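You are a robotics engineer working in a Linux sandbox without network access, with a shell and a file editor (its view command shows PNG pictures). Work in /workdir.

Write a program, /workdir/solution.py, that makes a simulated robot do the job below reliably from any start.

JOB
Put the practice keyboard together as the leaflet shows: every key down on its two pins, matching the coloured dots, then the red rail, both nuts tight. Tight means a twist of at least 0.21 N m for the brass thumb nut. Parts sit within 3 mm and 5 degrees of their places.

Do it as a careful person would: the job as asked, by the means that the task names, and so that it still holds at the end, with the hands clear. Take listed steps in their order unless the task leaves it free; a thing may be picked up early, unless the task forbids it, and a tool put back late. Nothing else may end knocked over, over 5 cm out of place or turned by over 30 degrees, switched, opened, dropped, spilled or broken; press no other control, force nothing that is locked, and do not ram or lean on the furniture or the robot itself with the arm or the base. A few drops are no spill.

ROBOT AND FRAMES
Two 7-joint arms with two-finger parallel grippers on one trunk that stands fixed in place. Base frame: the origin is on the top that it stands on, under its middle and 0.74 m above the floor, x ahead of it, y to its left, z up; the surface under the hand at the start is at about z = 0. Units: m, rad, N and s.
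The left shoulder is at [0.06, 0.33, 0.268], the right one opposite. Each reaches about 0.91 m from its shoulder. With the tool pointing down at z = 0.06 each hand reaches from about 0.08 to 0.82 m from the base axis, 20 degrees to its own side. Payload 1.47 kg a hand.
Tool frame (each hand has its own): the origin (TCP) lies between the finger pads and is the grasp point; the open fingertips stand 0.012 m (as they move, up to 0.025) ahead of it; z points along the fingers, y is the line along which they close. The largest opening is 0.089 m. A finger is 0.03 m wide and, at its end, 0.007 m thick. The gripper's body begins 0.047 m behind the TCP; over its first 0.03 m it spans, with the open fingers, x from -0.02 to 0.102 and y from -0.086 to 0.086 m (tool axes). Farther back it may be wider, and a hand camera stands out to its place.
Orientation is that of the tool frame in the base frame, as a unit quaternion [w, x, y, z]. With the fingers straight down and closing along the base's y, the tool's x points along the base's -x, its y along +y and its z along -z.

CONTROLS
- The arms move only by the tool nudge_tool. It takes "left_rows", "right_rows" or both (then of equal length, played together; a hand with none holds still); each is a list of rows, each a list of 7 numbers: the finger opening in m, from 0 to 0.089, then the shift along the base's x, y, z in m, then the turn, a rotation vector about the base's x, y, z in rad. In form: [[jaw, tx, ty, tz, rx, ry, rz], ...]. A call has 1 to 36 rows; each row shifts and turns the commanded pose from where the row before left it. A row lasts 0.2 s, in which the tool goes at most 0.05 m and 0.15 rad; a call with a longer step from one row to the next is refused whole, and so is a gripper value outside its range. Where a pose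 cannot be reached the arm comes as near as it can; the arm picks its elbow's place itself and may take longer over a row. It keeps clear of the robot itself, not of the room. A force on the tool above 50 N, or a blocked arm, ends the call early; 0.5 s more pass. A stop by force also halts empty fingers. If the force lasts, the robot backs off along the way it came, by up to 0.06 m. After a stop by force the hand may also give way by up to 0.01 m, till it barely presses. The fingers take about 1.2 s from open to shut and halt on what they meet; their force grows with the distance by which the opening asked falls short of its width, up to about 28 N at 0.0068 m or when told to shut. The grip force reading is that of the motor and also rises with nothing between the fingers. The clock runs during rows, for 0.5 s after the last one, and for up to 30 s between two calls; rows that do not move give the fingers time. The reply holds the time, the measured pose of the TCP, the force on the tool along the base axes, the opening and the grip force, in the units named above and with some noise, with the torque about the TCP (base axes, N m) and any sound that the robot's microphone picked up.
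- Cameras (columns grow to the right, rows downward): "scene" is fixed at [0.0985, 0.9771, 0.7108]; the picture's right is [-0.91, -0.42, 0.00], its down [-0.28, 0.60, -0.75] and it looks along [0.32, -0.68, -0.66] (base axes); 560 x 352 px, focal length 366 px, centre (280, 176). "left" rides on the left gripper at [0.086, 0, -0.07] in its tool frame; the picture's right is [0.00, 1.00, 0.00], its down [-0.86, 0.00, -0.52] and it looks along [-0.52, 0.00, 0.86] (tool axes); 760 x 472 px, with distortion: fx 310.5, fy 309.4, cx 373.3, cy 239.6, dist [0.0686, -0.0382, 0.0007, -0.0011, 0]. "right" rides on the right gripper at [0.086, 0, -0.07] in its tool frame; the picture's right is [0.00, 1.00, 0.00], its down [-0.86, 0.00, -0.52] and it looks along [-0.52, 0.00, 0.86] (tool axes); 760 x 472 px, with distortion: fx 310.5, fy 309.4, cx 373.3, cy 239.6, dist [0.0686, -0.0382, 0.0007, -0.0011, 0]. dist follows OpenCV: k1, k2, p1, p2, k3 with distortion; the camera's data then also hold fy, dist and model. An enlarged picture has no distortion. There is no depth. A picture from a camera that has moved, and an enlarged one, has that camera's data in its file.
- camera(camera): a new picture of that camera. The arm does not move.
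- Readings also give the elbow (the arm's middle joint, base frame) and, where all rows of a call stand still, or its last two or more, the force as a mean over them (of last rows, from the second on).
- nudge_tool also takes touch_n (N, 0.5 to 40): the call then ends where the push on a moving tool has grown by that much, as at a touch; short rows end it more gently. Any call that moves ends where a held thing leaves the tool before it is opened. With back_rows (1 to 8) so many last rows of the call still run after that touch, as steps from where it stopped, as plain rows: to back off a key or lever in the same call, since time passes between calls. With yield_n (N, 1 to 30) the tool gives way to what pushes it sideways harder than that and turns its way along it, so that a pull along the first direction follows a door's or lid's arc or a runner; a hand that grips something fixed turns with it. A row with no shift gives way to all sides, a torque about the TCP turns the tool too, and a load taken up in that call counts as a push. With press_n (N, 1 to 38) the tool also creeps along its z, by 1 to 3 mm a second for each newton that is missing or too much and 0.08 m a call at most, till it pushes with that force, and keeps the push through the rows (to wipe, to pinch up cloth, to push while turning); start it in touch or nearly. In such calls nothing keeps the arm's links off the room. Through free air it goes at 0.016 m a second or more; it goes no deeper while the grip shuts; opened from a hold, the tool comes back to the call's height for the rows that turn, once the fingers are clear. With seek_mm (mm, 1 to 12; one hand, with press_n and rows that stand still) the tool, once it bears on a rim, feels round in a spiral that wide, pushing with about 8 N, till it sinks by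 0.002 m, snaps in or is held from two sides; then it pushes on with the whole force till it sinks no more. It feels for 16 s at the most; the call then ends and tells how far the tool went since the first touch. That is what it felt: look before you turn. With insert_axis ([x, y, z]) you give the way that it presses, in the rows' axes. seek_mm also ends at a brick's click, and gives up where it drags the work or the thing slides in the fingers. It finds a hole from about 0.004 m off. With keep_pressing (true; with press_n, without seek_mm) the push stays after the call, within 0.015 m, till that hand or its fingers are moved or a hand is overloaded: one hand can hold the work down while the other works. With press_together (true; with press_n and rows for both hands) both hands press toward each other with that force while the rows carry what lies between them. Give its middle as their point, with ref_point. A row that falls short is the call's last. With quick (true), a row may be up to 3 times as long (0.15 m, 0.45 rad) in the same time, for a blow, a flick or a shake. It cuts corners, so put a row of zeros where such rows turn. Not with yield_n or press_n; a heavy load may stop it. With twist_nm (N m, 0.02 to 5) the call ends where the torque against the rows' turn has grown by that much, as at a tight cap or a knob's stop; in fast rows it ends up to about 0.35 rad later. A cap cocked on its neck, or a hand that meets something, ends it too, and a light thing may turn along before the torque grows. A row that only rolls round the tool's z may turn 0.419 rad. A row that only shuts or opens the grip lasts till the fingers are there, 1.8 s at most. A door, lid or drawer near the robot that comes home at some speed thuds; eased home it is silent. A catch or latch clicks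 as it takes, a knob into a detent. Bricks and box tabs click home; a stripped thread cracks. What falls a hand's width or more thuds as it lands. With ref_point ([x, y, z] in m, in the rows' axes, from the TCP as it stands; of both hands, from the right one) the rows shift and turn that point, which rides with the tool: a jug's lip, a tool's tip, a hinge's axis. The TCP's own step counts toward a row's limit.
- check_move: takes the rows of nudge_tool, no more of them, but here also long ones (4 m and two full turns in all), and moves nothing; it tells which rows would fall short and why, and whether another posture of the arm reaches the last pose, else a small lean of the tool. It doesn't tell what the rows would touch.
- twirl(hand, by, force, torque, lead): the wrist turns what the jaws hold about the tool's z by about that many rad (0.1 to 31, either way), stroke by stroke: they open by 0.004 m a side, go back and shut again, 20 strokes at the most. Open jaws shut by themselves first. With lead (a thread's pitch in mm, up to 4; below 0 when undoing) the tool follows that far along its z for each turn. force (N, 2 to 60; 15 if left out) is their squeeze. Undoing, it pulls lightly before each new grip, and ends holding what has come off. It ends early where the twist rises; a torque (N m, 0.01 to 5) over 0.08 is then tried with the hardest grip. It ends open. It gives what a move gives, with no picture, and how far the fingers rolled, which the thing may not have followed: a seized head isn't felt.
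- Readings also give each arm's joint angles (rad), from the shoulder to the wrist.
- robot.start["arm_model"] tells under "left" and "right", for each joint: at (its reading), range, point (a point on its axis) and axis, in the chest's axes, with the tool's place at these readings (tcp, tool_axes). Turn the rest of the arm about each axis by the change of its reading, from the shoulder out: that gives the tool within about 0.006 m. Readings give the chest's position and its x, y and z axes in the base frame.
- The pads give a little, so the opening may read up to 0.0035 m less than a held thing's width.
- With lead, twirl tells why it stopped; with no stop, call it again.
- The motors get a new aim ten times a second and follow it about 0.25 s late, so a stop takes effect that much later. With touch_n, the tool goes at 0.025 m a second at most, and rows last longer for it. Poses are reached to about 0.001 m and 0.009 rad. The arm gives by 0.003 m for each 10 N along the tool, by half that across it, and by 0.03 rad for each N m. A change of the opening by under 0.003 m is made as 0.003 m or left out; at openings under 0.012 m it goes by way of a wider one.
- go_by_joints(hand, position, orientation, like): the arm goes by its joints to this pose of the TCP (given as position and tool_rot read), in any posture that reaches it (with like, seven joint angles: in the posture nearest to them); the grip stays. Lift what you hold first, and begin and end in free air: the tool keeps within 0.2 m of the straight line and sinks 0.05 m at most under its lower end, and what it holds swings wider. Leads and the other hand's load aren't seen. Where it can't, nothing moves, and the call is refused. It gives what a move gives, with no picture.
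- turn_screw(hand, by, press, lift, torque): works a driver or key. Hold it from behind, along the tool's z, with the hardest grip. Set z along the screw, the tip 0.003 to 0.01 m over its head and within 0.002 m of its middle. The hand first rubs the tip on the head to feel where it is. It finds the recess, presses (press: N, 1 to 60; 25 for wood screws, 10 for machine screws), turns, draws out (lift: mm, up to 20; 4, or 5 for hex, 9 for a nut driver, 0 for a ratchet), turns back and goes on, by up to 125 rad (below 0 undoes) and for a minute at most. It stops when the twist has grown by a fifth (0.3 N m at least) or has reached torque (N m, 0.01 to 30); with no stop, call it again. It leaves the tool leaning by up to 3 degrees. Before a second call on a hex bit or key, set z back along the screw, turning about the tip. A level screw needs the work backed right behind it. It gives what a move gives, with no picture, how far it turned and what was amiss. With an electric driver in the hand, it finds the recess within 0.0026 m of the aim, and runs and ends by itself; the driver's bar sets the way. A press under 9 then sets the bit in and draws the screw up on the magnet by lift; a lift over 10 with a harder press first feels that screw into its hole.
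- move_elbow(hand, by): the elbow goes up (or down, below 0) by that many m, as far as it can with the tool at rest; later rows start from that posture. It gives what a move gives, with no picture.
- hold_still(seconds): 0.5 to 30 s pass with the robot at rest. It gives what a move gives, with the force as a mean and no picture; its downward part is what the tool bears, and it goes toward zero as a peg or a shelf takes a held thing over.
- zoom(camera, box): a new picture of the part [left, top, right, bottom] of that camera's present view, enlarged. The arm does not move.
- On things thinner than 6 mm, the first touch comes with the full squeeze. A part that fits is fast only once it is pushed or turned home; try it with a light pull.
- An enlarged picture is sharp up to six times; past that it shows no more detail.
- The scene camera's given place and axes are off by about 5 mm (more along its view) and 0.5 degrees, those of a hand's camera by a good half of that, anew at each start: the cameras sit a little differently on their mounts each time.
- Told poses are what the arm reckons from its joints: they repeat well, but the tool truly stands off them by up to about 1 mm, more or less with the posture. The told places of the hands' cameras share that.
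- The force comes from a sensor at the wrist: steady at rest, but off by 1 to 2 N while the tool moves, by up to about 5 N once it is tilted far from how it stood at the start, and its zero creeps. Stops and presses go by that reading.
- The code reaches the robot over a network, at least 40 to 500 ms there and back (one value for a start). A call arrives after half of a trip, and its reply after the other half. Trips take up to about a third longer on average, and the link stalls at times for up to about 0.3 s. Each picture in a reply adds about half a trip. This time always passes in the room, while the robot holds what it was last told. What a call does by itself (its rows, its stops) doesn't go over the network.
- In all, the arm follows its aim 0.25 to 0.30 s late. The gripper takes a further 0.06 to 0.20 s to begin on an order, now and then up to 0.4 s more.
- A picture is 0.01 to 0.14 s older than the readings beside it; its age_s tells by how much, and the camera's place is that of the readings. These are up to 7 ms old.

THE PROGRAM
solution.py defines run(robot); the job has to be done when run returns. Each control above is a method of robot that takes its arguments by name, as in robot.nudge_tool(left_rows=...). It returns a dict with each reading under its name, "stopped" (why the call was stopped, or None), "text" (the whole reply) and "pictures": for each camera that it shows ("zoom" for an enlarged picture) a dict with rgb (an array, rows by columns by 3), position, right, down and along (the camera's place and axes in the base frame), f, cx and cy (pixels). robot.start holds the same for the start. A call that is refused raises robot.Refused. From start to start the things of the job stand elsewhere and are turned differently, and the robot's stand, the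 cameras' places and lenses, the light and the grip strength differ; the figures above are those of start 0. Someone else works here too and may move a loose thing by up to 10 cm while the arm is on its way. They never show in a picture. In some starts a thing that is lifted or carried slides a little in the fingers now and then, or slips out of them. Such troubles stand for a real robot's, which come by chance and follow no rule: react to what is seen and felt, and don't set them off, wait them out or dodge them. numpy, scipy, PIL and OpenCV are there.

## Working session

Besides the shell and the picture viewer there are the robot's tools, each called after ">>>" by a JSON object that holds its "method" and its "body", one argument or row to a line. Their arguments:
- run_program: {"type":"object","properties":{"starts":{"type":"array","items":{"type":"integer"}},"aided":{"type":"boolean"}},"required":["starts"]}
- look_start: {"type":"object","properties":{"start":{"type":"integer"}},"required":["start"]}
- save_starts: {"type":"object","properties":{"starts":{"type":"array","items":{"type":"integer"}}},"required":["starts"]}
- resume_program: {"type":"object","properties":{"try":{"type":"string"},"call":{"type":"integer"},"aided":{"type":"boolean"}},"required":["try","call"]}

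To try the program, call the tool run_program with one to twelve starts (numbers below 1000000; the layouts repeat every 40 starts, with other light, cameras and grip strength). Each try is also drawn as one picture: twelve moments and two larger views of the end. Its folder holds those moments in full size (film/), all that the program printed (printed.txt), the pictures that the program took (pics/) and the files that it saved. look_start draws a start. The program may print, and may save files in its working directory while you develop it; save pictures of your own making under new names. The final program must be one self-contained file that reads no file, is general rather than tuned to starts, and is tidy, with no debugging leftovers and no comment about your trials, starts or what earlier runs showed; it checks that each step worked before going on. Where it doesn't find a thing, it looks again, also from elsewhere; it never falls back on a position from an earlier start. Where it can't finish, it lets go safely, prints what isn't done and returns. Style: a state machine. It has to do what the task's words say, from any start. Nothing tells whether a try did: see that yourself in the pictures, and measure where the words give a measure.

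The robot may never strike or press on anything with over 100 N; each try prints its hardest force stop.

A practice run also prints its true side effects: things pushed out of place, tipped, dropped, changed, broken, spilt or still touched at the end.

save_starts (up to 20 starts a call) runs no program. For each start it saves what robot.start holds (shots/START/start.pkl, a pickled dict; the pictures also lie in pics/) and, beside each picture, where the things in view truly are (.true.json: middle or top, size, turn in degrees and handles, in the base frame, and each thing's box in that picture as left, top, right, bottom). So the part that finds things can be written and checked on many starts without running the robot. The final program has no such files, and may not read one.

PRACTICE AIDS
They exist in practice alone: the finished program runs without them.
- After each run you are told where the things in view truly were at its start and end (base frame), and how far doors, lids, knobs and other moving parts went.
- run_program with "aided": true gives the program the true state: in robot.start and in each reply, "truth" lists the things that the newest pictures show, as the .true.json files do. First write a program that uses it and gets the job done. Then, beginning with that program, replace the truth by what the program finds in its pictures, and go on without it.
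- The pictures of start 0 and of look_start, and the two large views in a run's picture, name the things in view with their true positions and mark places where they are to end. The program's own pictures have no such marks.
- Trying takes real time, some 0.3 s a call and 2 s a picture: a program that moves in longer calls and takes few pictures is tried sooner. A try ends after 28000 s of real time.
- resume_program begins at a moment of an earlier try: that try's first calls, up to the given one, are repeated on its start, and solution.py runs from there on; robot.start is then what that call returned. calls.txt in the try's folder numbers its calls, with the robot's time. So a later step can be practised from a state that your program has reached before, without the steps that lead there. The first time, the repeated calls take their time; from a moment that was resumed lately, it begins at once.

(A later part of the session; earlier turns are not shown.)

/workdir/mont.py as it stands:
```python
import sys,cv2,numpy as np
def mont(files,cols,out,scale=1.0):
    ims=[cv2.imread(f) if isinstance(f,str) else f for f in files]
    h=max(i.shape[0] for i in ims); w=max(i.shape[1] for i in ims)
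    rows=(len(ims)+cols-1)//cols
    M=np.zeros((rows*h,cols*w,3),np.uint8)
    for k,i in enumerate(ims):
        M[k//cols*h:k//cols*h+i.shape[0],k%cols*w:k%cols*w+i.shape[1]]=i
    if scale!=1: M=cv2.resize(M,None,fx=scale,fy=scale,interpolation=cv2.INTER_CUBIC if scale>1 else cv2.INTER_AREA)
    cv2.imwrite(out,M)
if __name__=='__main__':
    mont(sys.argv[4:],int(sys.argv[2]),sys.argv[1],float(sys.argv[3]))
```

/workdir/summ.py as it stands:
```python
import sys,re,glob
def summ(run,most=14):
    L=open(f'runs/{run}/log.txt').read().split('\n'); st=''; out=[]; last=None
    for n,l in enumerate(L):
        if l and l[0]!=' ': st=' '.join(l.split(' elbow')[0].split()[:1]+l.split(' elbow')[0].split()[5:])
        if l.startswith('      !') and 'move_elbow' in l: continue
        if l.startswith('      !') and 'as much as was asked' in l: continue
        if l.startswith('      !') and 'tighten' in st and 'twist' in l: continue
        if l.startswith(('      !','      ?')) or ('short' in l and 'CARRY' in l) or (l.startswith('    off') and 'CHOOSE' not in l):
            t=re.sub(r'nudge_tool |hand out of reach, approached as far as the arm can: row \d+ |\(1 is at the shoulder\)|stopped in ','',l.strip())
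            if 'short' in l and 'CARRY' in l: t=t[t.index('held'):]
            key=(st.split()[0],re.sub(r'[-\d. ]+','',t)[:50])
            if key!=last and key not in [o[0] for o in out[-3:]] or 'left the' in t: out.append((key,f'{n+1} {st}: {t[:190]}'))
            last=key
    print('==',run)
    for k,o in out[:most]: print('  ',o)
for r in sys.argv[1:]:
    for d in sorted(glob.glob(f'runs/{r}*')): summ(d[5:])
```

```bash
cd /workdir && cat src/c_vision.py
```

```text
# ---------------------------------------------------------------- seeing

def colour_features(rgb):
    rgb = rgb + 4
    return np.stack([rgb.mean(-1), np.log(rgb[..., 0] / rgb[..., 1]), np.log(rgb[..., 1] / rgb[..., 2])], -1)


def likeness(features, material, glare=False):
    """1 for colours within a material's ranges, fading to 0 outside them. Glare makes it paler and brighter."""
    ranges = MATERIALS[material]
    if glare:
        (dark, bright), *tints = ranges
        ranges = [(dark, 1.5 * bright)] + [(min(low, 0.45 * low), max(high, 0.45 * high)) for low, high in tints]
    low, high = np.float32(ranges).T
    excess = np.maximum(np.maximum(low - features, features - high), 0)
    like = np.exp(-((excess / np.float32((18, 0.07, 0.07))) ** 2).sum(-1))
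    return np.maximum(like, likeness(features, "glint")) if glare and material == "brass" else like


def hidden(points, eye, boxes):
    """Which points have one of the boxes between themselves and the eye."""
    out = np.zeros(len(points), bool)
    ray = eye - points
    ray[np.abs(ray) < 1e-9] = 1e-9
    for low, high in boxes:
        a, b = (low + 0.3 * MM - points) / ray, (high - 0.3 * MM - points) / ray
        enter, leave = np.minimum(a, b).max(1), np.maximum(a, b).min(1)
        out |= (enter < leave) & (leave > 0) & (enter < 1)
    return out


class View:
    """One picture of a hand camera."""

    def __init__(self, picture, hand, opening, mount_error):
        self.hand = hand
        self.rgb = cv2.GaussianBlur(np.asarray(picture["rgb"], np.float32), (0, 0), 0.6)
        self.focal = np.array([picture["f"], picture.get("fy", picture["f"])], float)
        self.centre = np.array([picture["cx"], picture["cy"]], float)
        self.distortion = np.array(picture.get("dist", np.zeros(5)), float)
        self.told = np.eye(4)
        axes = np.array([picture["right"], picture["down"], picture["along"]], float).T
        self.told[:3, :3] = Rotation.from_matrix(axes).as_matrix()
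        self.told[:3, 3] = picture["position"]
        self.camera = self.told @ twist(mount_error)
        self.clear = self._clear_of_fingers(opening)

    def pixels(self, points):
        """Where points, given in the camera's frame, lie in the picture."""
        depth = np.maximum(points[..., 2], 1e-3)
        x, y = np.clip(points[..., 0] / depth, -1.7, 1.7), np.clip(points[..., 1] / depth, -1.1, 1.1)
        k1, k2, p1, p2, k3 = self.distortion
        r2 = np.minimum(x * x + y * y, 2.6)
        gain = 1 + r2 * (k1 + r2 * (k2 + r2 * k3))
        bent = np.stack([x * gain + 2 * p1 * x * y + p2 * (r2 + 2 * x * x),
                         y * gain + p1 * (r2 + 2 * y * y) + 2 * p2 * x * y], -1)
        return bent * self.focal + self.centre

    def _clear_of_fingers(self, opening):
        clear = np.ones(self.rgb.shape[:2], np.uint8)
        to_camera = inverse(self.camera) @ self.hand
        inner, tip = opening / 2 / MM, -fingertip(opening) / MM
        finger = grid((-17, 17), (inner + 0.5, inner + 10), tip - 2) + grid((-17, 17), (inner + 0.5, inner + 18), 25)
        link = grid((-19, 19), (inner + 2, inner + 25), 12) + grid((-19, 19), (min(inner + 2, 22), 62), 50)
        for side, corners in itertools.product((1, -1), (finger, link)):
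            outline = self.pixels(apply(to_camera, np.array(corners) * (MM, side * MM, MM)))
            cv2.fillConvexPoly(clear, cv2.convexHull(outline.astype(np.int32)), 0)
        clear[:3], clear[-3:], clear[:, :3], clear[:, -3:] = 0, 0, 0, 0
        return clear.astype(bool)

    def cells(self, pixels):
        rows, columns = self.clear.shape
        return (np.clip(np.rint(pixels[..., 1]).astype(int), 0, rows - 1),
                np.clip(np.rint(pixels[..., 0]).astype(int), 0, columns - 1))

    def shows(self, pixels):
        return self.clear[self.cells(pixels)]

    def colours(self, pixels):
        where = [pixels[..., 1], pixels[..., 0]]
        return np.stack([ndimage.map_coordinates(self.rgb[..., k], where, order=1, mode="nearest") for k in range(3)], -1)

    @lru_cache(maxsize=16)
    def like(self, name, glare=False):
        """Each pixel's likeness to a material."""
        return likeness(colour_features(self.rgb), name, glare)

    def material(self, name, points, glare=False):
        """For points in the base frame: their likeness to a material, and whether they are in view."""
        cells = self.cells(self.pixels(apply(inverse(self.camera), points)))
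        return self.like(name, glare)[cells], self.clear[cells]

    def shows_table(self, points):
        """For points on the table: whether the picture shows its bare top there, and whether they are in view."""
        cells, brightness = self.cells(self.pixels(apply(inverse(self.camera), points))), self.rgb.mean(-1)
        grey = (self.like("table")[cells] > 0.5) & self.clear[cells]
        return grey & (brightness[cells] < 1.3 * np.median(np.r_[brightness[cells][grey], 255])), self.clear[cells]


class Remainder:
    """What a picture shows beyond the known scenery, which is given as rows of a point and a material."""

    def __init__(self, view, scenery):
        self.view = view
        points = apply(inverse(view.camera), scenery[:, :3])
        far_first = np.argsort(-points[:, 2])
        coarse = tuple(index // 4 for index in view.cells(view.pixels(points[far_first])))
        drawn = np.full((*np.array(view.clear.shape) // 4 + 1, 2), (9, MATERIAL_NAMES.index("any")), np.float32)
        drawn[coarse] = np.c_[points[:, 2], scenery[:, 3]][far_first]
        gap, nearest = ndimage.distance_transform_edt(drawn[..., 0] == 9, return_indices=True)
        drawn[gap < 2] = drawn[tuple(nearest)][gap < 2]
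        depth, material = drawn[tuple(np.indices(view.clear.shape) // 4)].transpose(2, 0, 1)
        self.depth = ndimage.maximum_filter(depth, 5)

        # White and black are told from the grey table by how they stand out from it.
        brightness, grey = view.rgb.mean(-1), view.like("table")
        table = ((material == MATERIAL_NAMES.index("table")) & (grey > 0.5) & view.clear)[::8, ::8]
        level = np.where(table, brightness[::8, ::8], np.median(np.r_[brightness[::8, ::8][table], 255]))
        contrast = brightness / cv2.resize(ndimage.median_filter(level, 11), brightness.shape[::-1])
        light, dark = np.clip((contrast - 1.08) / 0.14, 0, 1), np.clip((0.62 - contrast) / 0.14, 0, 1)
        self.likeness = {"table": grey * (1 - light) * (1 - dark), "white": view.like("white", True) * light,
                         "black": np.maximum(view.like("black"), grey * dark),
                         "brass": np.maximum(view.like("shaded brass"), view.like("glint")),
                         "rail": np.maximum(view.like("shaded rail"), 0.85 * view.like("rail", True))}
        self.explained = np.full(material.shape, 0.5, np.float32)
        for index in np.unique(material):
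            there = ndimage.maximum_filter(material == index, 3)
            self.explained = np.maximum(self.explained, self.like(MATERIAL_NAMES[int(index)]) * there)
        self.likeness, self.gains = {name: like.astype(np.float16) for name, like in self.likeness.items()}, {}

    def like(self, name):
        if name in self.likeness:
            return self.likeness[name]
        return np.maximum(self.view.like(name), 0.7 * self.view.like(name, True))

    def gain(self, index, points):
        """For points: how much better a material suits their pixels than the scenery does, and whether they show."""
        points = apply(inverse(self.view.camera), points)
        cells = self.view.cells(self.view.pixels(points))
        shown = self.view.clear[cells] & (points[..., 2] < self.depth[cells] + 0.008)
        if index not in self.gains:
            self.gains[index] = (self.like(MATERIAL_NAMES[index]) - self.explained).astype(np.float16)
        return self.gains[index][cells].astype(float) * shown, shown


def edge_candidates(view, shape, relative, reach, screens):
    """Looks across a shape's outlines for colour steps.

    `relative` takes the shape into the camera's frame; `screens` are (shape, pose in the
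    camera's frame) of things that may hide it. Returns the visible rim rows, their pixels
    and outward directions, and for each the three best steps' offsets and strengths.
    """
    rim, eye = shape.rim, inverse(relative)[:3, 3]
    rim = rim[(unit(eye - rim[:, :3]) * rim[:, 6:9]).sum(1) > 0.1]
    rim = rim[~hidden(rim[:, :3], eye, shape.boxes)]
    for screen, where in screens:
        to_screen = inverse(where)
        rim = rim[~hidden(apply(to_screen @ relative, rim[:, :3]), to_screen[:3, 3], screen.boxes)]
    points = apply(relative, rim[:, :3])
    at = view.pixels(points)
    along = view.pixels(apply(relative, rim[:, :3] + MM * rim[:, 3:6])) - at
    inward = view.pixels(apply(relative, rim[:, :3] + MM * np.cross(rim[:, 6:9], rim[:, 3:6]))) - at
    across = unit(along)[:, ::-1] * (1, -1)
    depth = (inward * across).sum(1)
    across *= -np.sign(depth)[:, None]
    keep = view.shows(at) & view.shows(at + 2 * across) & (np.abs(depth) * rim[:, 10] / MM > 2.4)
    rim, at, along, across, points = rim[keep], at[keep], along[keep], across[keep], points[keep]
    if not len(rim):
        return rim, at, across, np.zeros((0, 3)), np.zeros((0, 3))

    limit = np.maximum(reach * view.focal[0] / points[:, 2], 1.5)
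    offsets = np.arange(-int(2 * limit.max()) - 6, int(2 * limit.max()) + 7) / 2
    line = at[:, None] + offsets[:, None] * across[:, None]
    profile = np.mean([view.colours(line + shift * along[:, None]) for shift in (-0.6, 0, 0.6)], 0)
    step = np.linalg.norm(profile[:, 6:-2] - profile[:, 2:-6], axis=-1)
    level = (profile[:, 6:-2] + profile[:, 2:-6]).mean(-1) / 2 + 25
    inside = np.zeros_like(step)
    for index in np.unique(rim[:, 9]):
        rows = rim[:, 9] == index
        inside[rows] = likeness(colour_features(profile[rows, :-8]), MATERIAL_NAMES[int(index)], True)
    before, here, after = step[:, :-2], step[:, 1:-1], step[:, 2:]
    place = offsets[5:-5] + 0.25 * (before - after) / np.minimum(before - 2 * here + after, -1e-6)
    strength = np.clip((here / level[:, 1:-1] - 0.06) / 0.3, 0, 1) * (0.1 + 0.9 * inside[:, 1:-1])
    strength *= (here >= before) & (here > after) & (np.abs(place) <= limit[:, None])
    best = np.argsort(-strength, 1)[:, :3]
    return rim, at, across, np.take_along_axis(place, best, 1), np.take_along_axis(strength, best, 1)


def align(views, shape, relatives, spread, reach, screens=()):
    """Finds the parameters that lay a shape's outlines on the pictures' edges.

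    `relatives(parameters)` gives the shape's pose in each view's camera frame, and `spread`
    how far each parameter is expected to lie from zero. Blur and shadow may swell each
    material's outline a little. Returns the parameters and, for the points of the upper
    outlines that were in view, whether each met an edge and whether it runs crosswise.
    """
    size, materials = len(spread), np.unique(shape.rim[:, 9])
    spread = np.r_[spread, np.full(len(materials), 0.25 * MM)]
    values = np.zeros(len(spread))
    for window in (reach, 0.6 * reach, min(0.35 * reach, 1.5 * MM), 1.0 * MM):
        values[size:] = 0
        now = relatives(values[:size])
        nudged = [relatives(values[:size] + 1e-5 * axis) for axis in np.eye(size)]
        found = []
        for k, view in enumerate(views):
            others = [(screen, inverse(view.camera) @ where) for screen, where in screens]
            rim, at, across, place, strength = edge_candidates(view, shape, now[k], window, others)
            slopes = [((view.pixels(apply(other[k], rim[:, :3])) - at) * across).sum(1) / 1e-5 for other in nudged]
            scale = view.focal[0] / apply(now[k], rim[:, :3])[:, 2]
            slopes += [scale * (rim[:, 9] == material) for material in materials]
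            upper = rim[:, 6:9] @ (view.camera @ now[k])[2, :3] > 0.6
            found.append((np.array(slopes).T, place, strength, scale, upper, np.abs(rim[:, 3]) < 0.7))
        slopes, place, strength, scale, upper, crosswise = (np.concatenate(column) for column in zip(*found))
        if upper.sum() < 8:
            return values[:size], np.zeros(1, bool), np.ones(1, bool)
        change = np.zeros(len(spread))
        for narrowing in (0.7, 0.7, 0.55, 0.45, 0.35, 0.35):
            width = np.maximum(narrowing * window * scale, 0.55)[:, None]
            miss = place - (slopes @ change)[:, None]
            vote = strength * np.exp(-0.5 * (miss / width) ** 2)
            vote /= vote.sum(1, keepdims=True) + 0.15
            vote *= np.where(upper, 1.0, 0.3)[:, None]
            normal = (slopes.T * vote.sum(1)) @ slopes + np.diag(spread ** -2.0)
            change = np.linalg.solve(normal, slopes.T @ (vote * place).sum(1) - values / spread ** 2)
        values = values + change
    near = np.abs(place - (slopes @ change)[:, None]) < np.maximum(0.45 * MM * scale, 0.9)[:, None]
    return values[:size], (near & (strength > 0.2)).any(1)[upper], crosswise[upper]


@dataclass(eq=False)
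class Sighting:
    kind: str
    pose: np.ndarray
    share: float = 0.0      # of the outline points in view, those that met an edge
    ends: float = 0.0       # the same for the outlines that run crosswise
    count: int = 0          # outline points in view
    colour: float = 0.0     # how well the colours agree
    astray: bool = False    # toppled, or lying on something

    @property
    def merit(self):
        return self.share * self.colour * self.count

    @property
    def middle(self):
        return apply(self.pose, SHAPES[self.kind].middle)


LYING = (0.01, 0.01, 0.0003, 0.002, 0.002, 0.08)    # spread of a thing flat on the table


def colour_match(view, shape, poses, least_shown, glare=False):
    """How well a shape's colour marks agree with the picture, for each of many poses."""
    score, shown, total = np.ones(len(poses)), 0, 0
    for points, material, expected in shape.marks:
        placed = np.einsum("nij,pj->npi", poses[:, :3, :3], points) + poses[:, None, :3, 3]
        like, seen = view.material(material, placed, glare and expected)
        agreement = (((like if expected else 1 - like) * seen).sum(1) + 0.07) / (seen.sum(1) + 0.1)
        score *= agreement if expected else 0.4 + 0.6 * agreement
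        if expected:
            shown, total = shown + seen.sum(1), total + len(points)
    return score * (shown >= least_shown * total)


def refit(view, kind, guess, spread=LYING, reach=4 * MM, screens=(), glare=True):
    """Fits a part, starting from a guess of its pose in the base frame."""
    shape, start = SHAPES[kind], inverse(view.camera) @ guess
    values, met, crosswise = align([view], shape, lambda six: [start @ twist(six)], spread, reach, screens)
    fitted = guess @ twist(values)
    colour = colour_match(view, shape, fitted[None], 0.3, glare)[0]
    return Sighting(kind, fitted, met.mean(), met[crosswise].sum() / max(crosswise.sum(), 1), len(met), colour)


def search(view, kind, guess, offsets, spread, screens=(), enough=0.8):
    """Fits a part from a guess, and from guesses beside it if that does not fit well."""
    best = refit(view, kind, guess, spread, screens=screens)
    if min(best.share, best.ends + 0.2) < enough:
        tries = [refit(view, kind, guess @ offset, spread, screens=screens) for offset in offsets]
        other = max(tries, key=lambda seen: (seen.share + seen.ends) * (seen.count > 0.6 * best.count))
        other = refit(view, kind, other.pose, spread, screens=screens)
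        best = other if other.share + other.ends > best.share + best.ends + 0.2 else best
    return best


def rough_poses(view, kind, centre, radius, most):
    """The best few poses, by colour alone, of a part that lies within `radius` of `centre`."""
    shape = SHAPES[kind]
    marks = [(points, material) for points, material, expected in shape.marks if expected]
    points, material = marks[0]
    anchor = points.mean(0)
    steps = np.arange(-radius, radius, 2.5 * MM)
    cells = np.stack(np.meshgrid(centre[0] + steps, centre[1] + steps, anchor[2]), -1)[:, :, 0]
    like, seen = view.material(material, cells)
    like = cv2.blur((like * seen).astype(np.float32), (3, 3))
    cells = cells[like > 0.62]
    yaws = np.arange(0, 2 * np.pi, 0.03) if kind != "nut" else np.zeros(1)
    turns = np.array([pose(yaw=yaw) @ pose(-anchor) for yaw in yaws])
    probes = [(p[k] - anchor, m) for p, m in marks[::-1] for k in (-1, 0, len(p) // 2)][:7]

    def sift(batch):
        cell, turn = (index.ravel() for index in np.meshgrid(batch, np.arange(len(yaws))))
        misses = np.zeros(len(cell))
        for offset, name in probes:
            like, seen = view.material(name, cells[cell] + (turns[:, :3, :3] @ offset)[turn])
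            misses += np.where(seen, 1 - like, 0.3)
            cell, turn, misses = cell[misses < 1.3], turn[misses < 1.3], misses[misses < 1.3]
        return cell, turn, misses

    batches = np.array_split(np.arange(len(cells)), len(cells) // 1000 + 1)
    cell, turn, misses = (np.concatenate(column) for column in zip(*map(sift, batches)))
    best = np.argsort(misses)[:60000]
    poses = turns[turn[best]]
    if not len(poses):
        return []
    poses[:, :3, 3] += cells[cell[best]]
    scores, out = colour_match(view, shape, poses, 0.7), []
    while len(out) < most and scores.max() > 0.3:
        out.append(poses[scores.argmax()])
        off = apply(inverse(out[-1]), poses[:, :3, 3])
        parallel = poses[:, :3, 0] @ out[-1][:3, 0] > 0.9
        scores[parallel & (np.abs(off[:, 0]) < 0.03) & (np.linalg.norm(off[:, 1:], axis=1) < 0.012)] = 0
    return out


def detect(view, kind, centre=None, radius=0.5):
    """All parts of one kind that the picture shows lying on the table, the surest first."""
    centre = view.camera[:2, 3] if centre is None else centre
    most = {"black": 14, "nut": 8}.get(kind, 4)
    out = []
    for guess in rough_poses(view, kind, centre, radius, most):
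        seen = refit(view, kind, guess, reach=7 * MM, glare=False)
        out.append(refit(view, kind, flat(seen.pose), reach=3 * MM, glare=False))
    return sorted(out, key=lambda seen: -seen.merit)


def evidence(remainders, skin, poses, strictness=1.0):
    """For each of many poses: how much of a part's skin shows what nothing else explains, and how much could."""
    gained, possible = np.zeros(len(poses)), np.full(len(poses), 1e-6)
    for index in np.unique(skin[:, 6]):
        patch, turns = skin[skin[:, 6] == index], poses[:, :3, :3].transpose(0, 2, 1)
        points, normals = patch[:, :3] @ turns + poses[:, None, :3, 3], patch[:, 3:6] @ turns
        for remainder in remainders:
            facing = np.maximum((unit(remainder.view.camera[:3, 3] - points) * normals).sum(-1), 0)
            gain, shown = remainder.gain(int(index), points)
            gained += (facing * np.maximum(gain, -strictness)).sum(1)
            possible += (facing * shown).sum(1) / 2
    return gained, possible


def find_anyhow(remainders, kind, points):
    """The pose, any way up and through some of these points, in which a part best explains some remainders.

    The sighting's colour is the share of the part that the pictures bear out, less if its
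    surroundings look the same; its count is that area.
    """
    shape, chance = SHAPES[kind], np.random.default_rng(0)
    materials = shape.skin[:, 6].astype(int)
    main = np.flatnonzero(np.bincount(materials) > 0.08 * len(materials))
    gain, shown = np.sum([np.max([each.gain(index, points) for index in main], 0) for each in remainders], 0)
    points = points[gain > 0.2 * np.maximum(shown, 2)]
    if len(points) < 3:
        return Sighting(kind, np.eye(4))
    rarity = np.bincount(materials)[materials] ** -0.4     # small features tell most about the way it lies
    skin = chance.permutation(shape.skin[np.searchsorted(np.cumsum(rarity), np.arange(0.5, 400) / 400 * rarity.sum())])
    skin[:, :3] -= shape.middle + 0.8 * MM * skin[:, 3:6]
    size = np.ptp(shape.corners, axis=0)

    def best_of(poses, strictness=1.0):
        return poses[evidence(remainders, skin, np.array(poses), strictness)[0].argmax()]

    def polish(best, scales, strictness=1.0):
        for scale in scales:
            steps = chance.normal(size=(160, 6)) * (chance.random((160, 6)) < 0.5) * scale
            poses = best @ twists(steps * (0.05 * size[0], 0.003, 0.003, 0.25, 0.006 / size[0], 0.006 / size[0]))
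            lowest = (poses[:, 2, :3] @ skin[:, :3].T).min(1) + poses[:, 2, 3]
            poses[:, 2, 3] -= lowest * (lowest < 0.012)     # it rests on the table, unless it lies on something
            best = best_of(poses, strictness)
        return best

    a, b = points[chance.integers(len(points), size=(2, 8000))]
    x, y, z = (b - a).T
    angles = np.c_[np.arctan2(y, x), np.arctan2(-z, np.hypot(x, y)), chance.uniform(0, 2 * np.pi, len(a))]
    poses = twists(np.c_[a, Rotation.from_euler("ZYX", angles).as_rotvec()])
    scores, starts = evidence(remainders, skin[:60], poses, 0.1)[0], []
    for _ in range(4):
        starts.append(poses[scores.argmax()])
        scores[np.linalg.norm(a - starts[-1][:3, 3], axis=1) < 0.04] = -np.inf
    axis = best_of([polish(start, (2, 2, 1.5, 1.5, 1), 0.2) for start in starts], 0.4)
    turned = [axis @ pose(yaw=yaw, roll=roll) for yaw, roll, _ in grid((0, np.pi), np.arange(4) * np.pi / 2, 0)]
    if kind == "nut":
        tilts = grid(np.arange(6) * np.pi / 3, (0.7, np.pi / 2), 0) + grid(0, (0, np.pi), 0)
        turned = [pose(axis[:3, 3], *angles) for angles in tilts]
    best = best_of([polish(start, (1.5, 1, 1, 0.7, 0.5, 0.3), 0.7) for start in turned])
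    best = polish(best, (0.7, 0.5, 0.3, 0.2, 0.15))
    beside = [pose(apply(pose(yaw=heading(best)), offset)) @ best
              for offset in grid((-size[0] - 0.008, size[0] + 0.008), 0, 0) + grid(0, (-0.035, 0.035), 0)]
    gained, possible = evidence(remainders, skin, np.array([best, *beside]))
    share = (gained[0] - 1.5 * np.maximum(gained[1:], 0).mean()) / possible[0]
    area = gained[0] * len(shape.skin) / len(skin)
    if kind == "rail" and best[2, 2] < 0:
        best = best @ pose(roll=np.pi)
    if kind == "nut":
        best = pose(best[:3, 3], np.arctan2(best[1, 2], best[0, 2]), np.arccos(np.clip(best[2, 2], -1, 1)))
    return Sighting(kind, best @ pose(-shape.middle), count=area, colour=share, astray=True)


def find_mount_error(views, frames):
    """How a camera truly sits on its hand, from the frame's pose as each of its views showed it.

    Returns that error, the frame's pose, and the share of its outlines that then fit.
    """
    shape = SHAPES["frame"]
    spread = np.array([0.003] * 3 + [0.006] * 3 + [0.01, 0.01, 0.0005, 0.001, 0.001, 0.03])
    points = shape.rim[::20, :3]
    shown = [view.pixels(apply(inverse(view.camera) @ frame, points)) for view, frame in zip(views, frames)]

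    def relatives(values):
        return [inverse(view.told @ twist(values[:6])) @ flat(frames[0]) @ twist(values[6:]) for view in views]

    def misses(values):
        off = [(view.pixels(apply(relative, points)) - at)[view.shows(at)].ravel()
               for view, relative, at in zip(views, relatives(values), shown)]
        return np.concatenate([*off, values / spread])

    rough = least_squares(misses, np.zeros(12), x_scale=spread, loss="soft_l1").x
    change, met, _ = align(views, shape, lambda values: relatives(rough + values), spread, 3 * MM)
    values = rough + change
    return values[:6], flat(frames[0]) @ twist(values[6:]), met.mean()
```

```bash
cd /workdir && cat t14.py && cat x_log.py && head -60 runs/034_start55/log.txt && python3 summ.py 034_start55 | head -40
```

```text
from t12 import *
import os
def mounts(run):
    L=open(f'runs/{run}/log.txt').read().split('\n')
    m=[np.array(re.search(r'\[(.*?)\]',l).group(1).split(),float)*1e-3 for l in L if 'mount' in l]; return {'right':m[0],'left':m[1]} if int(run[:3])<29 else {'right':m[1],'left':m[0]}
def V(f,mount): return view(f,mount=mount[f.split('_')[-1][:-4]])
def load(run,call):
    st=int(run.split('start')[1])%40; H=pickle.load(open(f'runs/{run}/hunt{call}.pkl','rb')); P=pics(run)
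    A=S.Assembly(Fake(pickle.load(open(f'shots/{st}/start.pkl','rb'))))
    A.frame=H["frame"]; A.foreign=S.ndimage.binary_fill_holes(H["foreign"])&~A.by_robot(.18) if H["foreign"].shape==A.bare.shape else None; A.loose=[S.Sighting(k,p,astray=a) for k,p,a in H['loose']]
    for s,f in zip(A.steps,H['fit']): s.fitted=f
    return A,[V(f,H['mount']) for f in P[H['p']:H.get('q',H['p']+4)]],H
if __name__=='__main__':
    A,views,H=load('028_start2',282)
    print(H['lead'],[(s.kind,s.middle.round(3)) for s in A.loose])
    im=(A.foreign*120).astype(np.uint8); im[S.on_cells(A.obstacles())]=255
    ims=[]
    for v in views:
        v.expect(A.things()); g=v._like('wood')-v._expected; w=v._like('white')-v._expected
        ims.append((np.clip(np.stack([w,g,-g*0.3],-1),0,1)*255).astype(np.uint8))
    mont(ims+[cv2.resize(np.dstack([im]*3),None,fx=2,fy=2)],3,'v/a.png',.7)

import time
np.set_printoptions(suppress=True,linewidth=200,precision=2)
def f6(T): v=step_between(np.eye(4),T); return "["+" ".join(f"{x*1e3:.1f}" for x in v[:3])+" | "+" ".join(f"{x*1e3:.0f}" for x in v[3:])+"]"
def rpy(T): return np.degrees(Rotation.from_matrix(T[:3,:3]).as_euler('ZYX')).round(0)
def extra(r): return [l for l in r['text'].split('\n') if not l.startswith(('left_','right_','chest','t:','truth','stops so far','stopped in','left joints','right joints'))]
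LOG=open('log.txt','w')
def log(*a): print(*a,file=LOG,flush=True)
class Counting:
    def __init__(s,r): s.r=r; s.n=0; s.p=0; s.start=r.start; s.Refused=r.Refused; s.t=0; s.truth=None; s.grip=0
    def __getattr__(s,name):
        f=getattr(s.r,name)
        def g(**k):
            s.n+=1
            try: out=f(**k)
            except s.Refused as e: log('      ! REFUSED',name,e); raise
            s.t=out.get('t',s.t); s.grip=max(s.grip,out.get('left_gripper_force',0),out.get('right_gripper_force',0))
            if name=='camera':
                s.p+=1; s.truth=out.get('truth')
                for t in s.truth or []:
                    key=(t['name'],tuple(np.round(np.array(t['centre'])*100)),round(t['tilt']/10))
                    if t['tilt']>=3 and key not in SEEN and CUR[1].held is None and 'leaflet' not in t['name']: SEEN.add(key); log('      ? tilted',s.p+2,t['name'],t['centre'],t['yaw'],t['tilt'])
            if name=='check_move' and 'every row is in reach' not in out: log('      ~ check',out['text'][:170].replace('\n',' '))
            if name=='go_by_joints': log('      ~ joints',np.round(out[k['hand']+'_joint angles'],1))
            if name not in('camera','zoom','check_move') and (extra(out) or out['stopped']): log('      !',s.n,name,(out['stopped'] or '').split('; the comm')[0][:110],[e[:200] for e in extra(out)],np.round(out[CUR[1].arm.name+'_position'],3))
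            return out
        return g
def _wrap():
    global refit,detect,search,find_mount_error,find_anyhow
    r0,d0,s0,m0,a0=refit,detect,search,find_mount_error,find_anyhow; quiet=[0]
    def say(w,kind,guess,s): log(f'    p{CUR[0].p+2} {w} {kind} {f6(inverse(guess)@s.pose)} sh {s.share:.2f} e {s.ends:.2f} n {s.count} col {s.colour:.2f}')
    def refit(view,kind,guess,*a,**k):
        s=r0(view,kind,guess,*a,**k)
        if not quiet[0] and not (SEQ and SEQ[-1] in('locate','hunt','calibrate')): say('fit',kind,guess,s)
        return s
    def search(view,kind,guess,*a,**k):
        quiet[0]+=1; s=s0(view,kind,guess,*a,**k); quiet[0]-=1; (SEQ[-1]=='calibrate' and s.share>.72) or say('search',kind,guess,s); return s
    def find_anyhow(views,kind,points):
        s=a0(views,kind,points); log(f'    p{CUR[0].p+2} anyhow {kind}',(s.middle*1e3).round(0),rpy(s.pose) if kind!='nut' else f'az {np.degrees(np.arctan2(s.pose[1,2],s.pose[0,2])):.0f} tilt {np.degrees(np.arccos(np.clip(s.pose[2,2],-1,1))):.0f}',f'{s.colour:.2f} {s.count:.0f}'); return s
    def find_mount_error(*a):
        out=m0(*a); log('    mount',out[0]*1e3,f6(out[1]),out[2],len(a[0])); return out
    def detect(view,kind,centre=None,radius=.5,*a,**k):
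        quiet[0]+=1; out=d0(view,kind,centre,radius,*a,**k); quiet[0]-=1
        if centre is not None: log(f'    p{CUR[0].p+2} detect {kind}',' ; '.join(f'{f6(s.pose)} {s.share:.2f} {s.count} {s.colour:.2f}' for s in out[:6] if s.share>.4))
        return out
    for st in State:
        def mk(f,name):
            def g(self):
                a=self.arm; SEQ.append(name)
                log(f'{name} call {self.robot.n} t {self.robot.t}',self.step.name,a.name,'elbow z',a.reading('elbow')[2],a.reading('joint angles').round(1))
                if name=='hunt':
                    import pickle; pickle.dump(dict(p=self.robot.p+3,loose=[(s.kind,s.pose,s.astray) for s in self.loose],frame=self.frame,lead=self.leads[-1],fit=[s.fitted for s in self.steps],foreign=self.foreign,mount={b.name:b.mount_error for b in self.arms}),open(f'hunt{self.robot.n}.pkl','wb'))
                if name=='choose':
                    import pickle,zlib; open(f'state{self.robot.n}.z','wb').write(zlib.compress(pickle.dumps(dict(p=self.robot.p+3,loose=[(s.kind,s.pose,s.share,s.ends,s.count,s.colour,s.astray) for s in self.loose],frame=self.frame,leads=self.leads,fit=[s.fitted for s in self.steps],foreign=self.foreign,viewed=self.viewed,bare=self.bare,field=self.field,unfound=self.unfound,arm=self.arm.name,mount={b.name:b.mount_error for b in self.arms}))))
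                n0=self.robot.n
                out=f(self); a=self.arm
                if name=='hunt':
                    H=pickle.load(open(f'hunt{n0}.pkl','rb')); H.update(q=self.robot.p+3,truth=self.robot.truth,found=[(s.kind,s.pose,s.astray) for s in self.loose]); pickle.dump(H,open(f'hunt{n0}.pkl','wb'))
                    for t in self.robot.truth or []:
                        if 'nut' in t['name'] and self.step.kind=='nut': log('      ? truth nut',t['centre'],t['yaw'],t['tilt'])
                if name=='survey': log('    '+' ; '.join(f'{s.kind} {s.pose[0,3]:.3f} {s.pose[1,3]:.3f} {np.degrees(heading(s.pose)):.0f} {s.share:.2f} {s.colour:.2f}' for s in self.loose))
                if name in('survey','hunt'): log('    missing',dict(self.missing()),'astray',[s.kind for s in self.loose if s.astray])
                if name in('choose','locate') and out in(State.LOCATE,State.GRASP,State.PUSH): p=self.plan; g=p.grasp; log(f'    plan {p.part.kind} {p.arm.name} cost {p.cost:.2f} open {p.opening:.4f} w {g.width:.4f} along {g.along:.3f} q {g.quarter} left {np.degrees(np.arccos(min(g.lying[2,2],1))) if g.width else 0:.0f} {g.stroke if not g.width else str()}',p.hand[:3,3].round(3)*1e3,rpy(p.hand),'SHIFT' if p.seat is None else '')
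                if name in('lower','grasp','carry','tighten','handover','shift'): log('    F',a.reading('force'),a.reading('ft_torque'),'w',a.opening,'held',f6(self.plan.grasp.hand@self.held) if self.held is not None else '',f'short {getattr(self,"short",0)*1e3:.1f}' if name=='lower' else '',out.name)
                if name=='inspect': log('    off',np.abs(self.off[:,:2]).max(0)*1e3,(self.off[:,2].min()*1e3).round(1),(self.off[:,2].max()*1e3).round(1),out.name)
                return out
            return g
        setattr(Assembly,st.name.lower(),mk(getattr(Assembly,st.name.lower()),st.name.lower()))
_follow=Arm.follow
def follow(self,poses,**k):
    ok=_follow(self,poses,**k)
    if not ok and not self.reply['stopped']: log('      ~ miss',self.name,f6(inverse(poses[-1])@self.hand),self.reading('force'))
    return ok
Arm.follow=follow
CUR=[];SEQ=[];SEEN=set()
_wrap()
def run(robot):
    r=Counting(robot); CUR.append(r); A=Assembly(r); CUR.append(A); t=time.time(); A.run()
    print('fitted',sum(s.fitted for s in A.steps),{k[:4]:v for k,v in Counter(SEQ).items()},'grip',r.grip,f'real {time.time()-t:.0f} cpu {time.process_time():.0f}')
orient call 0 t 0 white key C left elbow z 0.5289 [ 1.1 -0.7 -0.4  2.2 -0.3  1.5 -2.4]
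calibrate call 5 t 8.3 white key C left elbow z 0.5348 [ 1.   0.3 -0.8  1.3  0.3  1.9 -2.9]
    p8 search frame [3.0 -2.4 -0.8 | -0 -3 0] sh 0.70 e 0.68 n 293 col 0.31
    mount [-0.74  4.43 -2.91  0.86  0.41  0.69] [446.9 133.7 0.9 | 1 -0 -19] 0.799604743083004 7
      ~ joints [ 0.4 -0.6 -0.1  2.2 -0.   1.6 -0.1]
    p11 search frame [-3.0 -3.5 2.8 | 2 13 -4] sh 0.51 e 0.59 n 386 col 0.94
    p12 search frame [-0.9 -2.9 3.1 | 7 11 -5] sh 0.61 e 0.74 n 370 col 0.94
    p14 search frame [0.4 0.1 2.6 | -5 8 -1] sh 0.58 e 0.70 n 373 col 0.94
    p15 search frame [-1.9 3.5 0.7 | 1 3 -2] sh 0.35 e 0.44 n 290 col 0.31
    p17 search frame [1.3 -0.8 1.9 | -3 11 3] sh 0.56 e 0.58 n 351 col 0.43
orient call 38 t 66.3 white key C right elbow z 0.5321 [ 1.4  0.3 -0.5  1.9  0.1  0.6  0.3]
calibrate call 41 t 73.5 white key C right elbow z 0.5288 [ 0.7  0.3 -0.5  1.2  0.2  1.9 -2.9]
    p19 search frame [2.7 -5.9 2.3 | 1 11 -7] sh 0.46 e 0.60 n 386 col 0.94
    p20 search frame [4.6 -5.0 2.6 | 6 10 -7] sh 0.56 e 0.70 n 369 col 0.94
    p22 search frame [-0.1 0.3 2.6 | -5 8 -1] sh 0.57 e 0.67 n 373 col 0.94
    p23 search frame [-2.6 3.3 0.7 | 0 3 -1] sh 0.34 e 0.44 n 288 col 0.31
    p24 search frame [-0.1 7.3 4.5 | -1 16 -2] sh 0.71 e 0.64 n 361 col 0.59
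    p25 search frame [0.0 -0.9 0.7 | -1 4 6] sh 0.40 e 0.50 n 349 col 0.43
orient call 55 t 94.6 white key C right elbow z 0.5152 [ 1.8  0.5 -1.   1.9  0.5  0.6 -0. ]
      ~ joints [ 0.5 -0.6 -0.1  2.2 -0.1  1.6  0.3]
calibrate call 61 t 109.3 white key C right elbow z 0.5168 [ 0.8  0.4 -0.6  1.1  0.3  2.  -2.9]
    p27 search frame [1.9 -4.5 2.6 | 2 12 -5] sh 0.48 e 0.62 n 385 col 0.94
    p28 search frame [4.3 -3.9 2.3 | 6 9 -7] sh 0.51 e 0.66 n 368 col 0.94
    p30 search frame [0.2 0.3 2.6 | -5 8 1] sh 0.55 e 0.68 n 373 col 0.94
    p31 search frame [-2.1 3.4 0.8 | 1 3 -3] sh 0.33 e 0.41 n 289 col 0.31
    p32 search frame [0.4 7.0 4.4 | -1 16 -2] sh 0.70 e 0.63 n 362 col 0.59
    p33 search frame [-0.3 -0.9 0.7 | -1 4 5] sh 0.40 e 0.51 n 351 col 0.44
orient call 75 t 129.4 white key C right elbow z 0.5021 [ 1.9  0.6 -1.1  1.9  0.6  0.7 -0.1]
      ~ joints [ 0.5 -0.6 -0.1  2.2 -0.1  1.6  0.3]
calibrate call 81 t 145.9 white key C right elbow z 0.5312 [ 0.9  0.3 -0.6  1.2  0.3  1.9 -2.9]
    p35 search frame [2.0 -4.5 2.5 | 1 12 -5] sh 0.47 e 0.60 n 386 col 0.94
    p36 search frame [4.1 -3.6 2.6 | 7 10 -4] sh 0.54 e 0.69 n 369 col 0.94
    p38 search frame [0.1 -0.2 2.5 | -5 8 -1] sh 0.54 e 0.65 n 373 col 0.94
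    p39 search frame [-2.4 3.6 0.6 | 1 3 -1] sh 0.32 e 0.37 n 287 col 0.31
    p40 search frame [0.1 7.0 4.3 | -1 16 -2] sh 0.71 e 0.62 n 363 col 0.60
    p41 search frame [0.2 -1.2 0.8 | -1 4 4] sh 0.40 e 0.51 n 352 col 0.43
orient call 95 t 166.4 white key C right elbow z 0.4971 [ 1.9  0.6 -1.2  1.9  0.7  0.7 -0.2]
      ~ joints [ 0.5 -0.6 -0.1  2.2 -0.1  1.6  0.4]
calibrate call 101 t 183.6 white key C right elbow z 0.5251 [ 0.8  0.4 -0.7  1.2  0.3  1.9 -3. ]
    p43 search frame [2.3 -5.4 2.3 | 1 11 -4] sh 0.46 e 0.62 n 386 col 0.94
    p44 search frame [4.5 -4.4 2.7 | 6 10 -3] sh 0.57 e 0.69 n 368 col 0.94
    p46 search frame [0.7 -0.5 0.8 | -1 3 0] sh 0.42 e 0.55 n 373 col 0.94
    p47 search frame [-2.2 3.1 0.6 | 1 3 -3] sh 0.32 e 0.35 n 286 col 0.31
    p48 search frame [-0.0 7.0 4.4 | -2 17 -1] sh 0.69 e 0.64 n 361 col 0.60
    p49 search frame [1.4 -0.5 1.8 | -2 10 4] sh 0.50 e 0.54 n 352 col 0.43
orient call 115 t 204.0 white key C right elbow z 0.4928 [ 2.   0.6 -1.2  1.9  0.7  0.7 -0.2]
      ~ joints [ 0.5 -0.6 -0.1  2.2 -0.1  1.6  0.4]
calibrate call 121 t 220.4 white key C right elbow z 0.525 [ 0.9  0.4 -0.6  1.2  0.3  1.9 -2.9]
    p51 search frame [2.0 -4.4 3.0 | 2 13 -4] sh 0.52 e 0.66 n 385 col 0.94
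    p52 search frame [4.1 -3.9 2.4 | 5 8 -5] sh 0.50 e 0.64 n 370 col 0.94
    p53 search frame [0.5 -4.2 4.2 | 0 13 -5] sh 0.72 e 0.79 n 388 col 0.94
    p54 search frame [0.2 0.0 2.5 | -5 9 1] sh 0.55 e 0.71 n 373 col 0.94
    p55 search frame [-2.8 3.3 0.6 | 1 3 0] sh 0.35 e 0.38 n 288 col 0.31
    p57 search frame [0.2 -0.8 0.7 | -1 4 7] sh 0.41 e 0.50 n 351 col 0.43
orient call 135 t 240.5 white key C right elbow z 0.4989 [ 1.9  0.6 -1.1  1.9  0.7  0.7 -0.1]
      ~ joints [ 0.5 -0.6 -0.1  2.2 -0.1  1.6  0.4]
calibrate call 141 t 256.9 white key C right elbow z 0.524 [ 0.8  0.4 -0.6  1.2  0.3  1.9 -2.9]
    p59 search frame [1.8 -4.0 2.5 | 2 12 -4] sh 0.47 e 0.61 n 388 col 0.94
    p60 search frame [4.5 -2.3 0.5 | 2 3 -5] sh 0.38 e 0.53 n 370 col 0.94
    p62 search frame [0.5 0.1 2.4 | -5 8 -1] sh 0.53 e 0.67 n 373 col 0.94
== 034_start55
```

```bash
cd /workdir && grep -h "mount" runs/0{28,30,34}_*/log.txt | sed 's/\] \[.*\] / ] /' | awk '{print}' | head -80; sed -n 1,40p t12.py
```

```text
    mount [ 0.39 -2.9  -0.36 -4.17  6.61  3.61 ] 0.8553735517379145 7
    mount [-0.22  1.28 -0.05 -3.37  2.91  0.82 ] 0.8492063492063492 7
      ! 918 nudge_tool stopped in row 4 (left hand): the torque grew by the amount asked [] [0.5  0.19 0.1 ]
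      ! 922 nudge_tool stopped in row 6 (left hand): the torque grew by the amount asked [] [0.5  0.19 0.1 ]
    mount [ 0.59  0.18  0.64 -3.34 -2.01 -2.27 ] 0.8731563421828908 7
    mount [-2.14  2.77  0.23  0.49 -0.    0.08 ] 0.9006650041562759 7
    mount [ 4.38 -1.94  2.95  3.86  7.61  4.9  ] 0.8304093567251462 6
    mount [ 1.61  1.05 -1.19 -2.36  2.04  5.54 ] 0.8462455303933254 7
    mount [-1.33  3.3  -1.12 -0.07  3.8  -2.39 ] 0.8586220629231381 7
    mount [-2.34 -1.18 -5.3   0.71  2.47  0.58 ] 0.8492822966507177 7
    mount [ 0.61 -2.96 -3.98 -3.07  7.41  2.19 ] 0.8369132856006364 7
    mount [ 0.93  0.46 -5.02  4.96  2.38 -2.46 ] 0.8561725928885338 7
      ! 566 nudge_tool stopped in row 4 (left hand): the torque grew by the amount asked [] [0.48 0.19 0.1 ]
      ! 570 nudge_tool stopped in row 5 (left hand): the torque grew by the amount asked [] [0.48 0.19 0.1 ]
      ! 690 nudge_tool stopped in row 13 (right hand): the torque grew by the amount asked [] [ 0.48 -0.02  0.1 ]
      ! 694 nudge_tool stopped in row 3 (right hand): the torque grew by the amount asked [] [ 0.48 -0.01  0.1 ]
    mount [ 3.12  0.68  3.58 -3.35  1.57  1.97 ] 0.8956158663883089 7
    mount [ 0.68 -1.65  5.83 -4.5  -0.08 -4.65 ] 0.8634639696586599 7
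    mount [-4.25 -0.53  1.89 -2.66  0.96 -5.33 ] 0.8206565252201762 7
    mount [-0.17  1.47 -2.18 -2.83 -2.69 -0.45 ] 0.7980079681274901 7
      ! 593 nudge_tool stopped in row 9 (right hand): the torque grew by the amount asked [] [ 0.5 -0.1  0.1]
      ! 597 nudge_tool stopped in row 4 (right hand): the torque grew by the amount asked [] [ 0.5 -0.1  0.1]
      ! 736 nudge_tool stopped in row 3 (right hand): the torque grew by the amount asked [] [ 0.5  -0.31  0.11]
      ! 740 nudge_tool stopped in row 5 (right hand): the torque grew by the amount asked [] [ 0.5  -0.31  0.1 ]
    mount [ 0.02  1.74 -1.18 -0.72 -0.04 -0.96 ] 0.8414779499404053 7
    mount [ 0.33  1.99  1.59 -5.89 -1.23 -5.23 ] 0.8251387787470261 7
      ! 583 nudge_tool stopped in row 6 (right hand): the torque grew by the amount asked [] [ 0.48 -0.01  0.1 ]
      ! 587 nudge_tool stopped in row 2 (right hand): the torque grew by the amount asked [] [ 0.48 -0.01  0.1 ]
      ! 689 nudge_tool stopped in row 7 (right hand): the torque grew by the amount asked [] [ 0.48 -0.21  0.1 ]
      ! 693 nudge_tool stopped in row 2 (right hand): the torque grew by the amount asked [] [ 0.48 -0.21  0.1 ]
    mount [-1.99  2.3  -0.04 -1.35 -0.46 -0.25 ] 0.8958333333333334 7
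    mount [ 0.55  0.34  0.57 -2.72 -1.79 -3.9  ] 0.8619824341279799 7
      ! 600 nudge_tool stopped in row 12 (right hand): the torque grew by the amount asked [] [ 0.4  -0.11  0.1 ]
      ! 604 nudge_tool stopped in row 3 (right hand): the torque grew by the amount asked [] [ 0.4  -0.11  0.1 ]
      ! 694 nudge_tool stopped in row 4 (right hand): the torque grew by the amount asked [] [0.41 0.09 0.1 ]
      ! 698 nudge_tool stopped in row 3 (right hand): the torque grew by the amount asked [] [0.41 0.09 0.1 ]
    mount [ 1.59 -0.15  7.35 -7.92  4.69  3.05 ] 0.8636566830576665 6
    mount [ 0.86 -0.59 -1.26 -0.45  2.58  2.63 ] 0.8751993620414673 7
      ! 594 nudge_tool stopped in row 16 (left hand): the torque grew by the amount asked [] [0.46 0.14 0.1 ]
      ! 598 nudge_tool stopped in row 6 (left hand): the torque grew by the amount asked [] [0.46 0.14 0.1 ]
      ! 798 nudge_tool stopped in row 5 (right hand): the torque grew by the amount asked [] [ 0.45 -0.07  0.1 ]
      ! 802 nudge_tool stopped in row 7 (right hand): the torque grew by the amount asked [] [ 0.44 -0.07  0.1 ]
    mount [ 2.43  4.04 -0.32  7.15  1.18 -3.67 ] 0.8392857142857143 7
    mount [ 0.58  2.48  2.12  5.5  -4.19 11.72 ] 0.8507581803671189 7
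      ! 617 nudge_tool stopped in row 4 (left hand): the torque grew by the amount asked [] [0.43 0.34 0.1 ]
      ! 621 nudge_tool stopped in row 5 (left hand): the torque grew by the amount asked [] [0.43 0.34 0.1 ]
      ! 730 nudge_tool stopped in row 8 (left hand): the torque grew by the amount asked [] [0.42 0.13 0.1 ]
      ! 734 nudge_tool stopped in row 3 (left hand): the torque grew by the amount asked [] [0.42 0.13 0.1 ]
    mount [ 1.18  0.74 -1.03 -3.16  3.27  2.69 ] 0.8545310015898251 7
    mount [ 4.38 -2.06  2.61  3.11  7.85  7.11 ] 0.8223920863309353 6
      ! 579 nudge_tool stopped in row 6 (left hand): the torque grew by the amount asked [] [0.44 0.14 0.1 ]
      ! 583 nudge_tool stopped in row 2 (left hand): the torque grew by the amount asked [] [0.43 0.14 0.1 ]
      ! 687 nudge_tool stopped in row 17 (left hand): the torque grew by the amount asked [] [ 0.45 -0.07  0.1 ]
      ! 691 nudge_tool stopped in row 3 (left hand): the torque grew by the amount asked [] [ 0.45 -0.07  0.1 ]
    mount [ 2.26  1.76 -0.12 -1.85  2.23 -3.67 ] 0.7664813343923749 7
    mount [ 1.9  -1.76 -5.78 -2.65  0.41 -3.04 ] 0.8495656149977138 7
      ! 638 nudge_tool stopped in row 5 (left hand): the torque grew by the amount asked [] [0.49 0.48 0.1 ]
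      ! 642 nudge_tool stopped in row 6 (left hand): the torque grew by the amount asked [] [0.49 0.48 0.1 ]
      ! 770 nudge_tool stopped in row 4 (left hand): the torque grew by the amount asked [] [0.49 0.28 0.1 ]
      ! 774 nudge_tool stopped in row 5 (left hand): the torque grew by the amount asked [] [0.49 0.28 0.1 ]
    mount [  2.19   0.73  -6.1    1.56   3.62 -11.01 ] 0.8050139275766016 7
    mount [-0.72  0.31 -3.63 -9.91 -0.48  3.52 ] 0.824394119984108 7
      ! 525 nudge_tool stopped in row 10 (left hand): the torque grew by the amount asked [] [0.51 0.21 0.1 ]
      ! 529 nudge_tool stopped in row 4 (left hand): the torque grew by the amount asked [] [0.51 0.21 0.1 ]
      ! 657 nudge_tool stopped in row 4 (left hand): the torque grew by the amount asked [] [0.51 0.   0.1 ]
      ! 661 nudge_tool stopped in row 5 (left hand): the torque grew by the amount asked [] [0.51 0.   0.1 ]
    mount [ 3.22  1.48 -0.25 -1.02  3.65 -2.05 ] 0.9024800336275746 7
    mount [ 0.73 -0.41  1.38 -5.02 -0.35 -3.81 ] 0.9046434494195689 7
    mount [ 1.84 -0.04  2.03 -1.03  0.83 -6.97 ] 0.8709805478364431 7
    mount [ 0.82 -1.49 -2.19 -3.62 -5.03  1.75 ] 0.8561179752889597 7
    mount [ 1.52 -0.64 -1.7  -3.4   3.41 -5.36 ] 0.8077839555202542 7
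    mount [-2.46  0.19  4.62 -4.13  0.27  1.81 ] 0.8597926895799236 5
      ! 551 nudge_tool stopped in row 16 (left hand): the torque grew by the amount asked [] [0.56 0.14 0.1 ]
      ! 555 nudge_tool stopped in row 6 (left hand): the torque grew by the amount asked [] [0.56 0.14 0.1 ]
      ! 655 nudge_tool stopped in row 11 (right hand): the torque grew by the amount asked [] [ 0.56 -0.07  0.1 ]
      ! 659 nudge_tool stopped in row 6 (right hand): the torque grew by the amount asked [] [ 0.56 -0.07  0.1 ]
    mount [-2.9   0.19 -5.18  0.05 -0.64 -4.45 ] 0.8494023904382471 7
    mount [-3.32  0.66  2.63 -6.66 -2.8  -4.91 ] 0.8627528758429195 7
      ! 737 nudge_tool stopped in row 18 (left hand): the torque grew by the amount asked [] [0.46 0.01 0.1 ]
      ! 741 nudge_tool stopped in row 3 (left hand): the torque grew by the amount asked [] [0.46 0.01 0.1 ]
from dev import *
from mont import mont
import re,time
class Fake:
    def __init__(s,st): s.start=st; s.Refused=RuntimeError
def overlay(v,seen,scale=2,half=110):
    im=cv2.resize(np.clip(v.rgb,0,255).astype(np.uint8)[...,::-1],None,fx=scale,fy=scale,interpolation=cv2.INTER_CUBIC)
    sh=S.SHAPES[seen.kind]
    for lo,hi in sh.boxes:
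        c=np.array(S.grid(*zip(lo,hi))); px=(v.pixels(S.apply(S.inverse(v.camera)@seen.pose,c))+.5)*scale-.5
        for i in range(8):
            for b in(1,2,4):
                if i&b==0: cv2.line(im,tuple((px[i]*16).astype(int)),tuple((px[i|b]*16).astype(int)),(0,255,0) if i&1 and (i|b)&1 else (255,0,255),1,cv2.LINE_AA,4)
    u=v.pixels(S.apply(S.inverse(v.camera),seen.middle)); u=np.clip(u,half,np.array([760,472])-half).astype(int)
    return im[(u[1]-half)*scale:(u[1]+half)*scale,(u[0]-half)*scale:(u[0]+half)*scale]
def rpy(T): return np.degrees(S.Rotation.from_matrix(T[:3,:3]).as_euler('ZYX')).round(1)
if __name__=='__main__':
  ims=[]
  for st,line,nfit in((1,182,5),(2,71,1),(7,360,12),(9,224,7)):
    run=f'025_start{st}'; L=open(f'runs/{run}/log.txt').read().split('\n'); P=pics(run)
    m=[np.array(re.search(r'\[(.*?)\]',l).group(1).split(),float)*1e-3 for l in L if 'mount' in l]; mount={'right':m[0],'left':m[1]}
    last=max(int(x) for l in L[:line] for x in re.findall(r'^    p(\d+) ',l))
    A=S.Assembly(Fake(pickle.load(open(f'shots/{st}/start.pkl','rb'))))
    def survey(first):
        A.loose=[]; V=[view(f,mount=mount[f.split('_')[-1][:-4]]) for f in P[first:first+8]]
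        for v in V: A.take_stock(v,['dots',*A.needed()])
        A.frame=([S.flat(s.pose) for s in A.loose if s.kind=='dots']+[A.frame])[0]; A.loose=[s for s in A.loose if s.kind!='dots']; return V
    survey(3); A.map_table()
    for s in A.steps[:nfit]: s.fitted=True
    first=next(i for i in range(last+1,len(P)) if abs(loadpic(P[i])['position'][2]-.46)<.004 and abs(loadpic(P[i+1])['position'][2]-.46)<.004)
    V=survey(first); print(run,A.missing(),[(s.kind,round(s.share,2),round(s.colour,2)) for s in A.loose if s.share<.82])
    for kind in [*A.missing(),'nut','rail']:
        t=time.time(); seen=A.find_missing(V,A.viewed,[kind]); print('  ',kind,seen.middle.round(4),rpy(seen.pose),f'{seen.colour:.2f} {seen.count:.0f} {time.time()-t:.1f}s')
        if kind in A.missing() or seen.count>200:
            for v in sorted(V,key=lambda v:np.linalg.norm(v.pixels(S.apply(S.inverse(v.camera),seen.middle))-(380,200)))[:2 if kind in A.missing() else 1]: ims.append(overlay(v,seen,2,95))
  mont(ims,4,'v/a.png')
```

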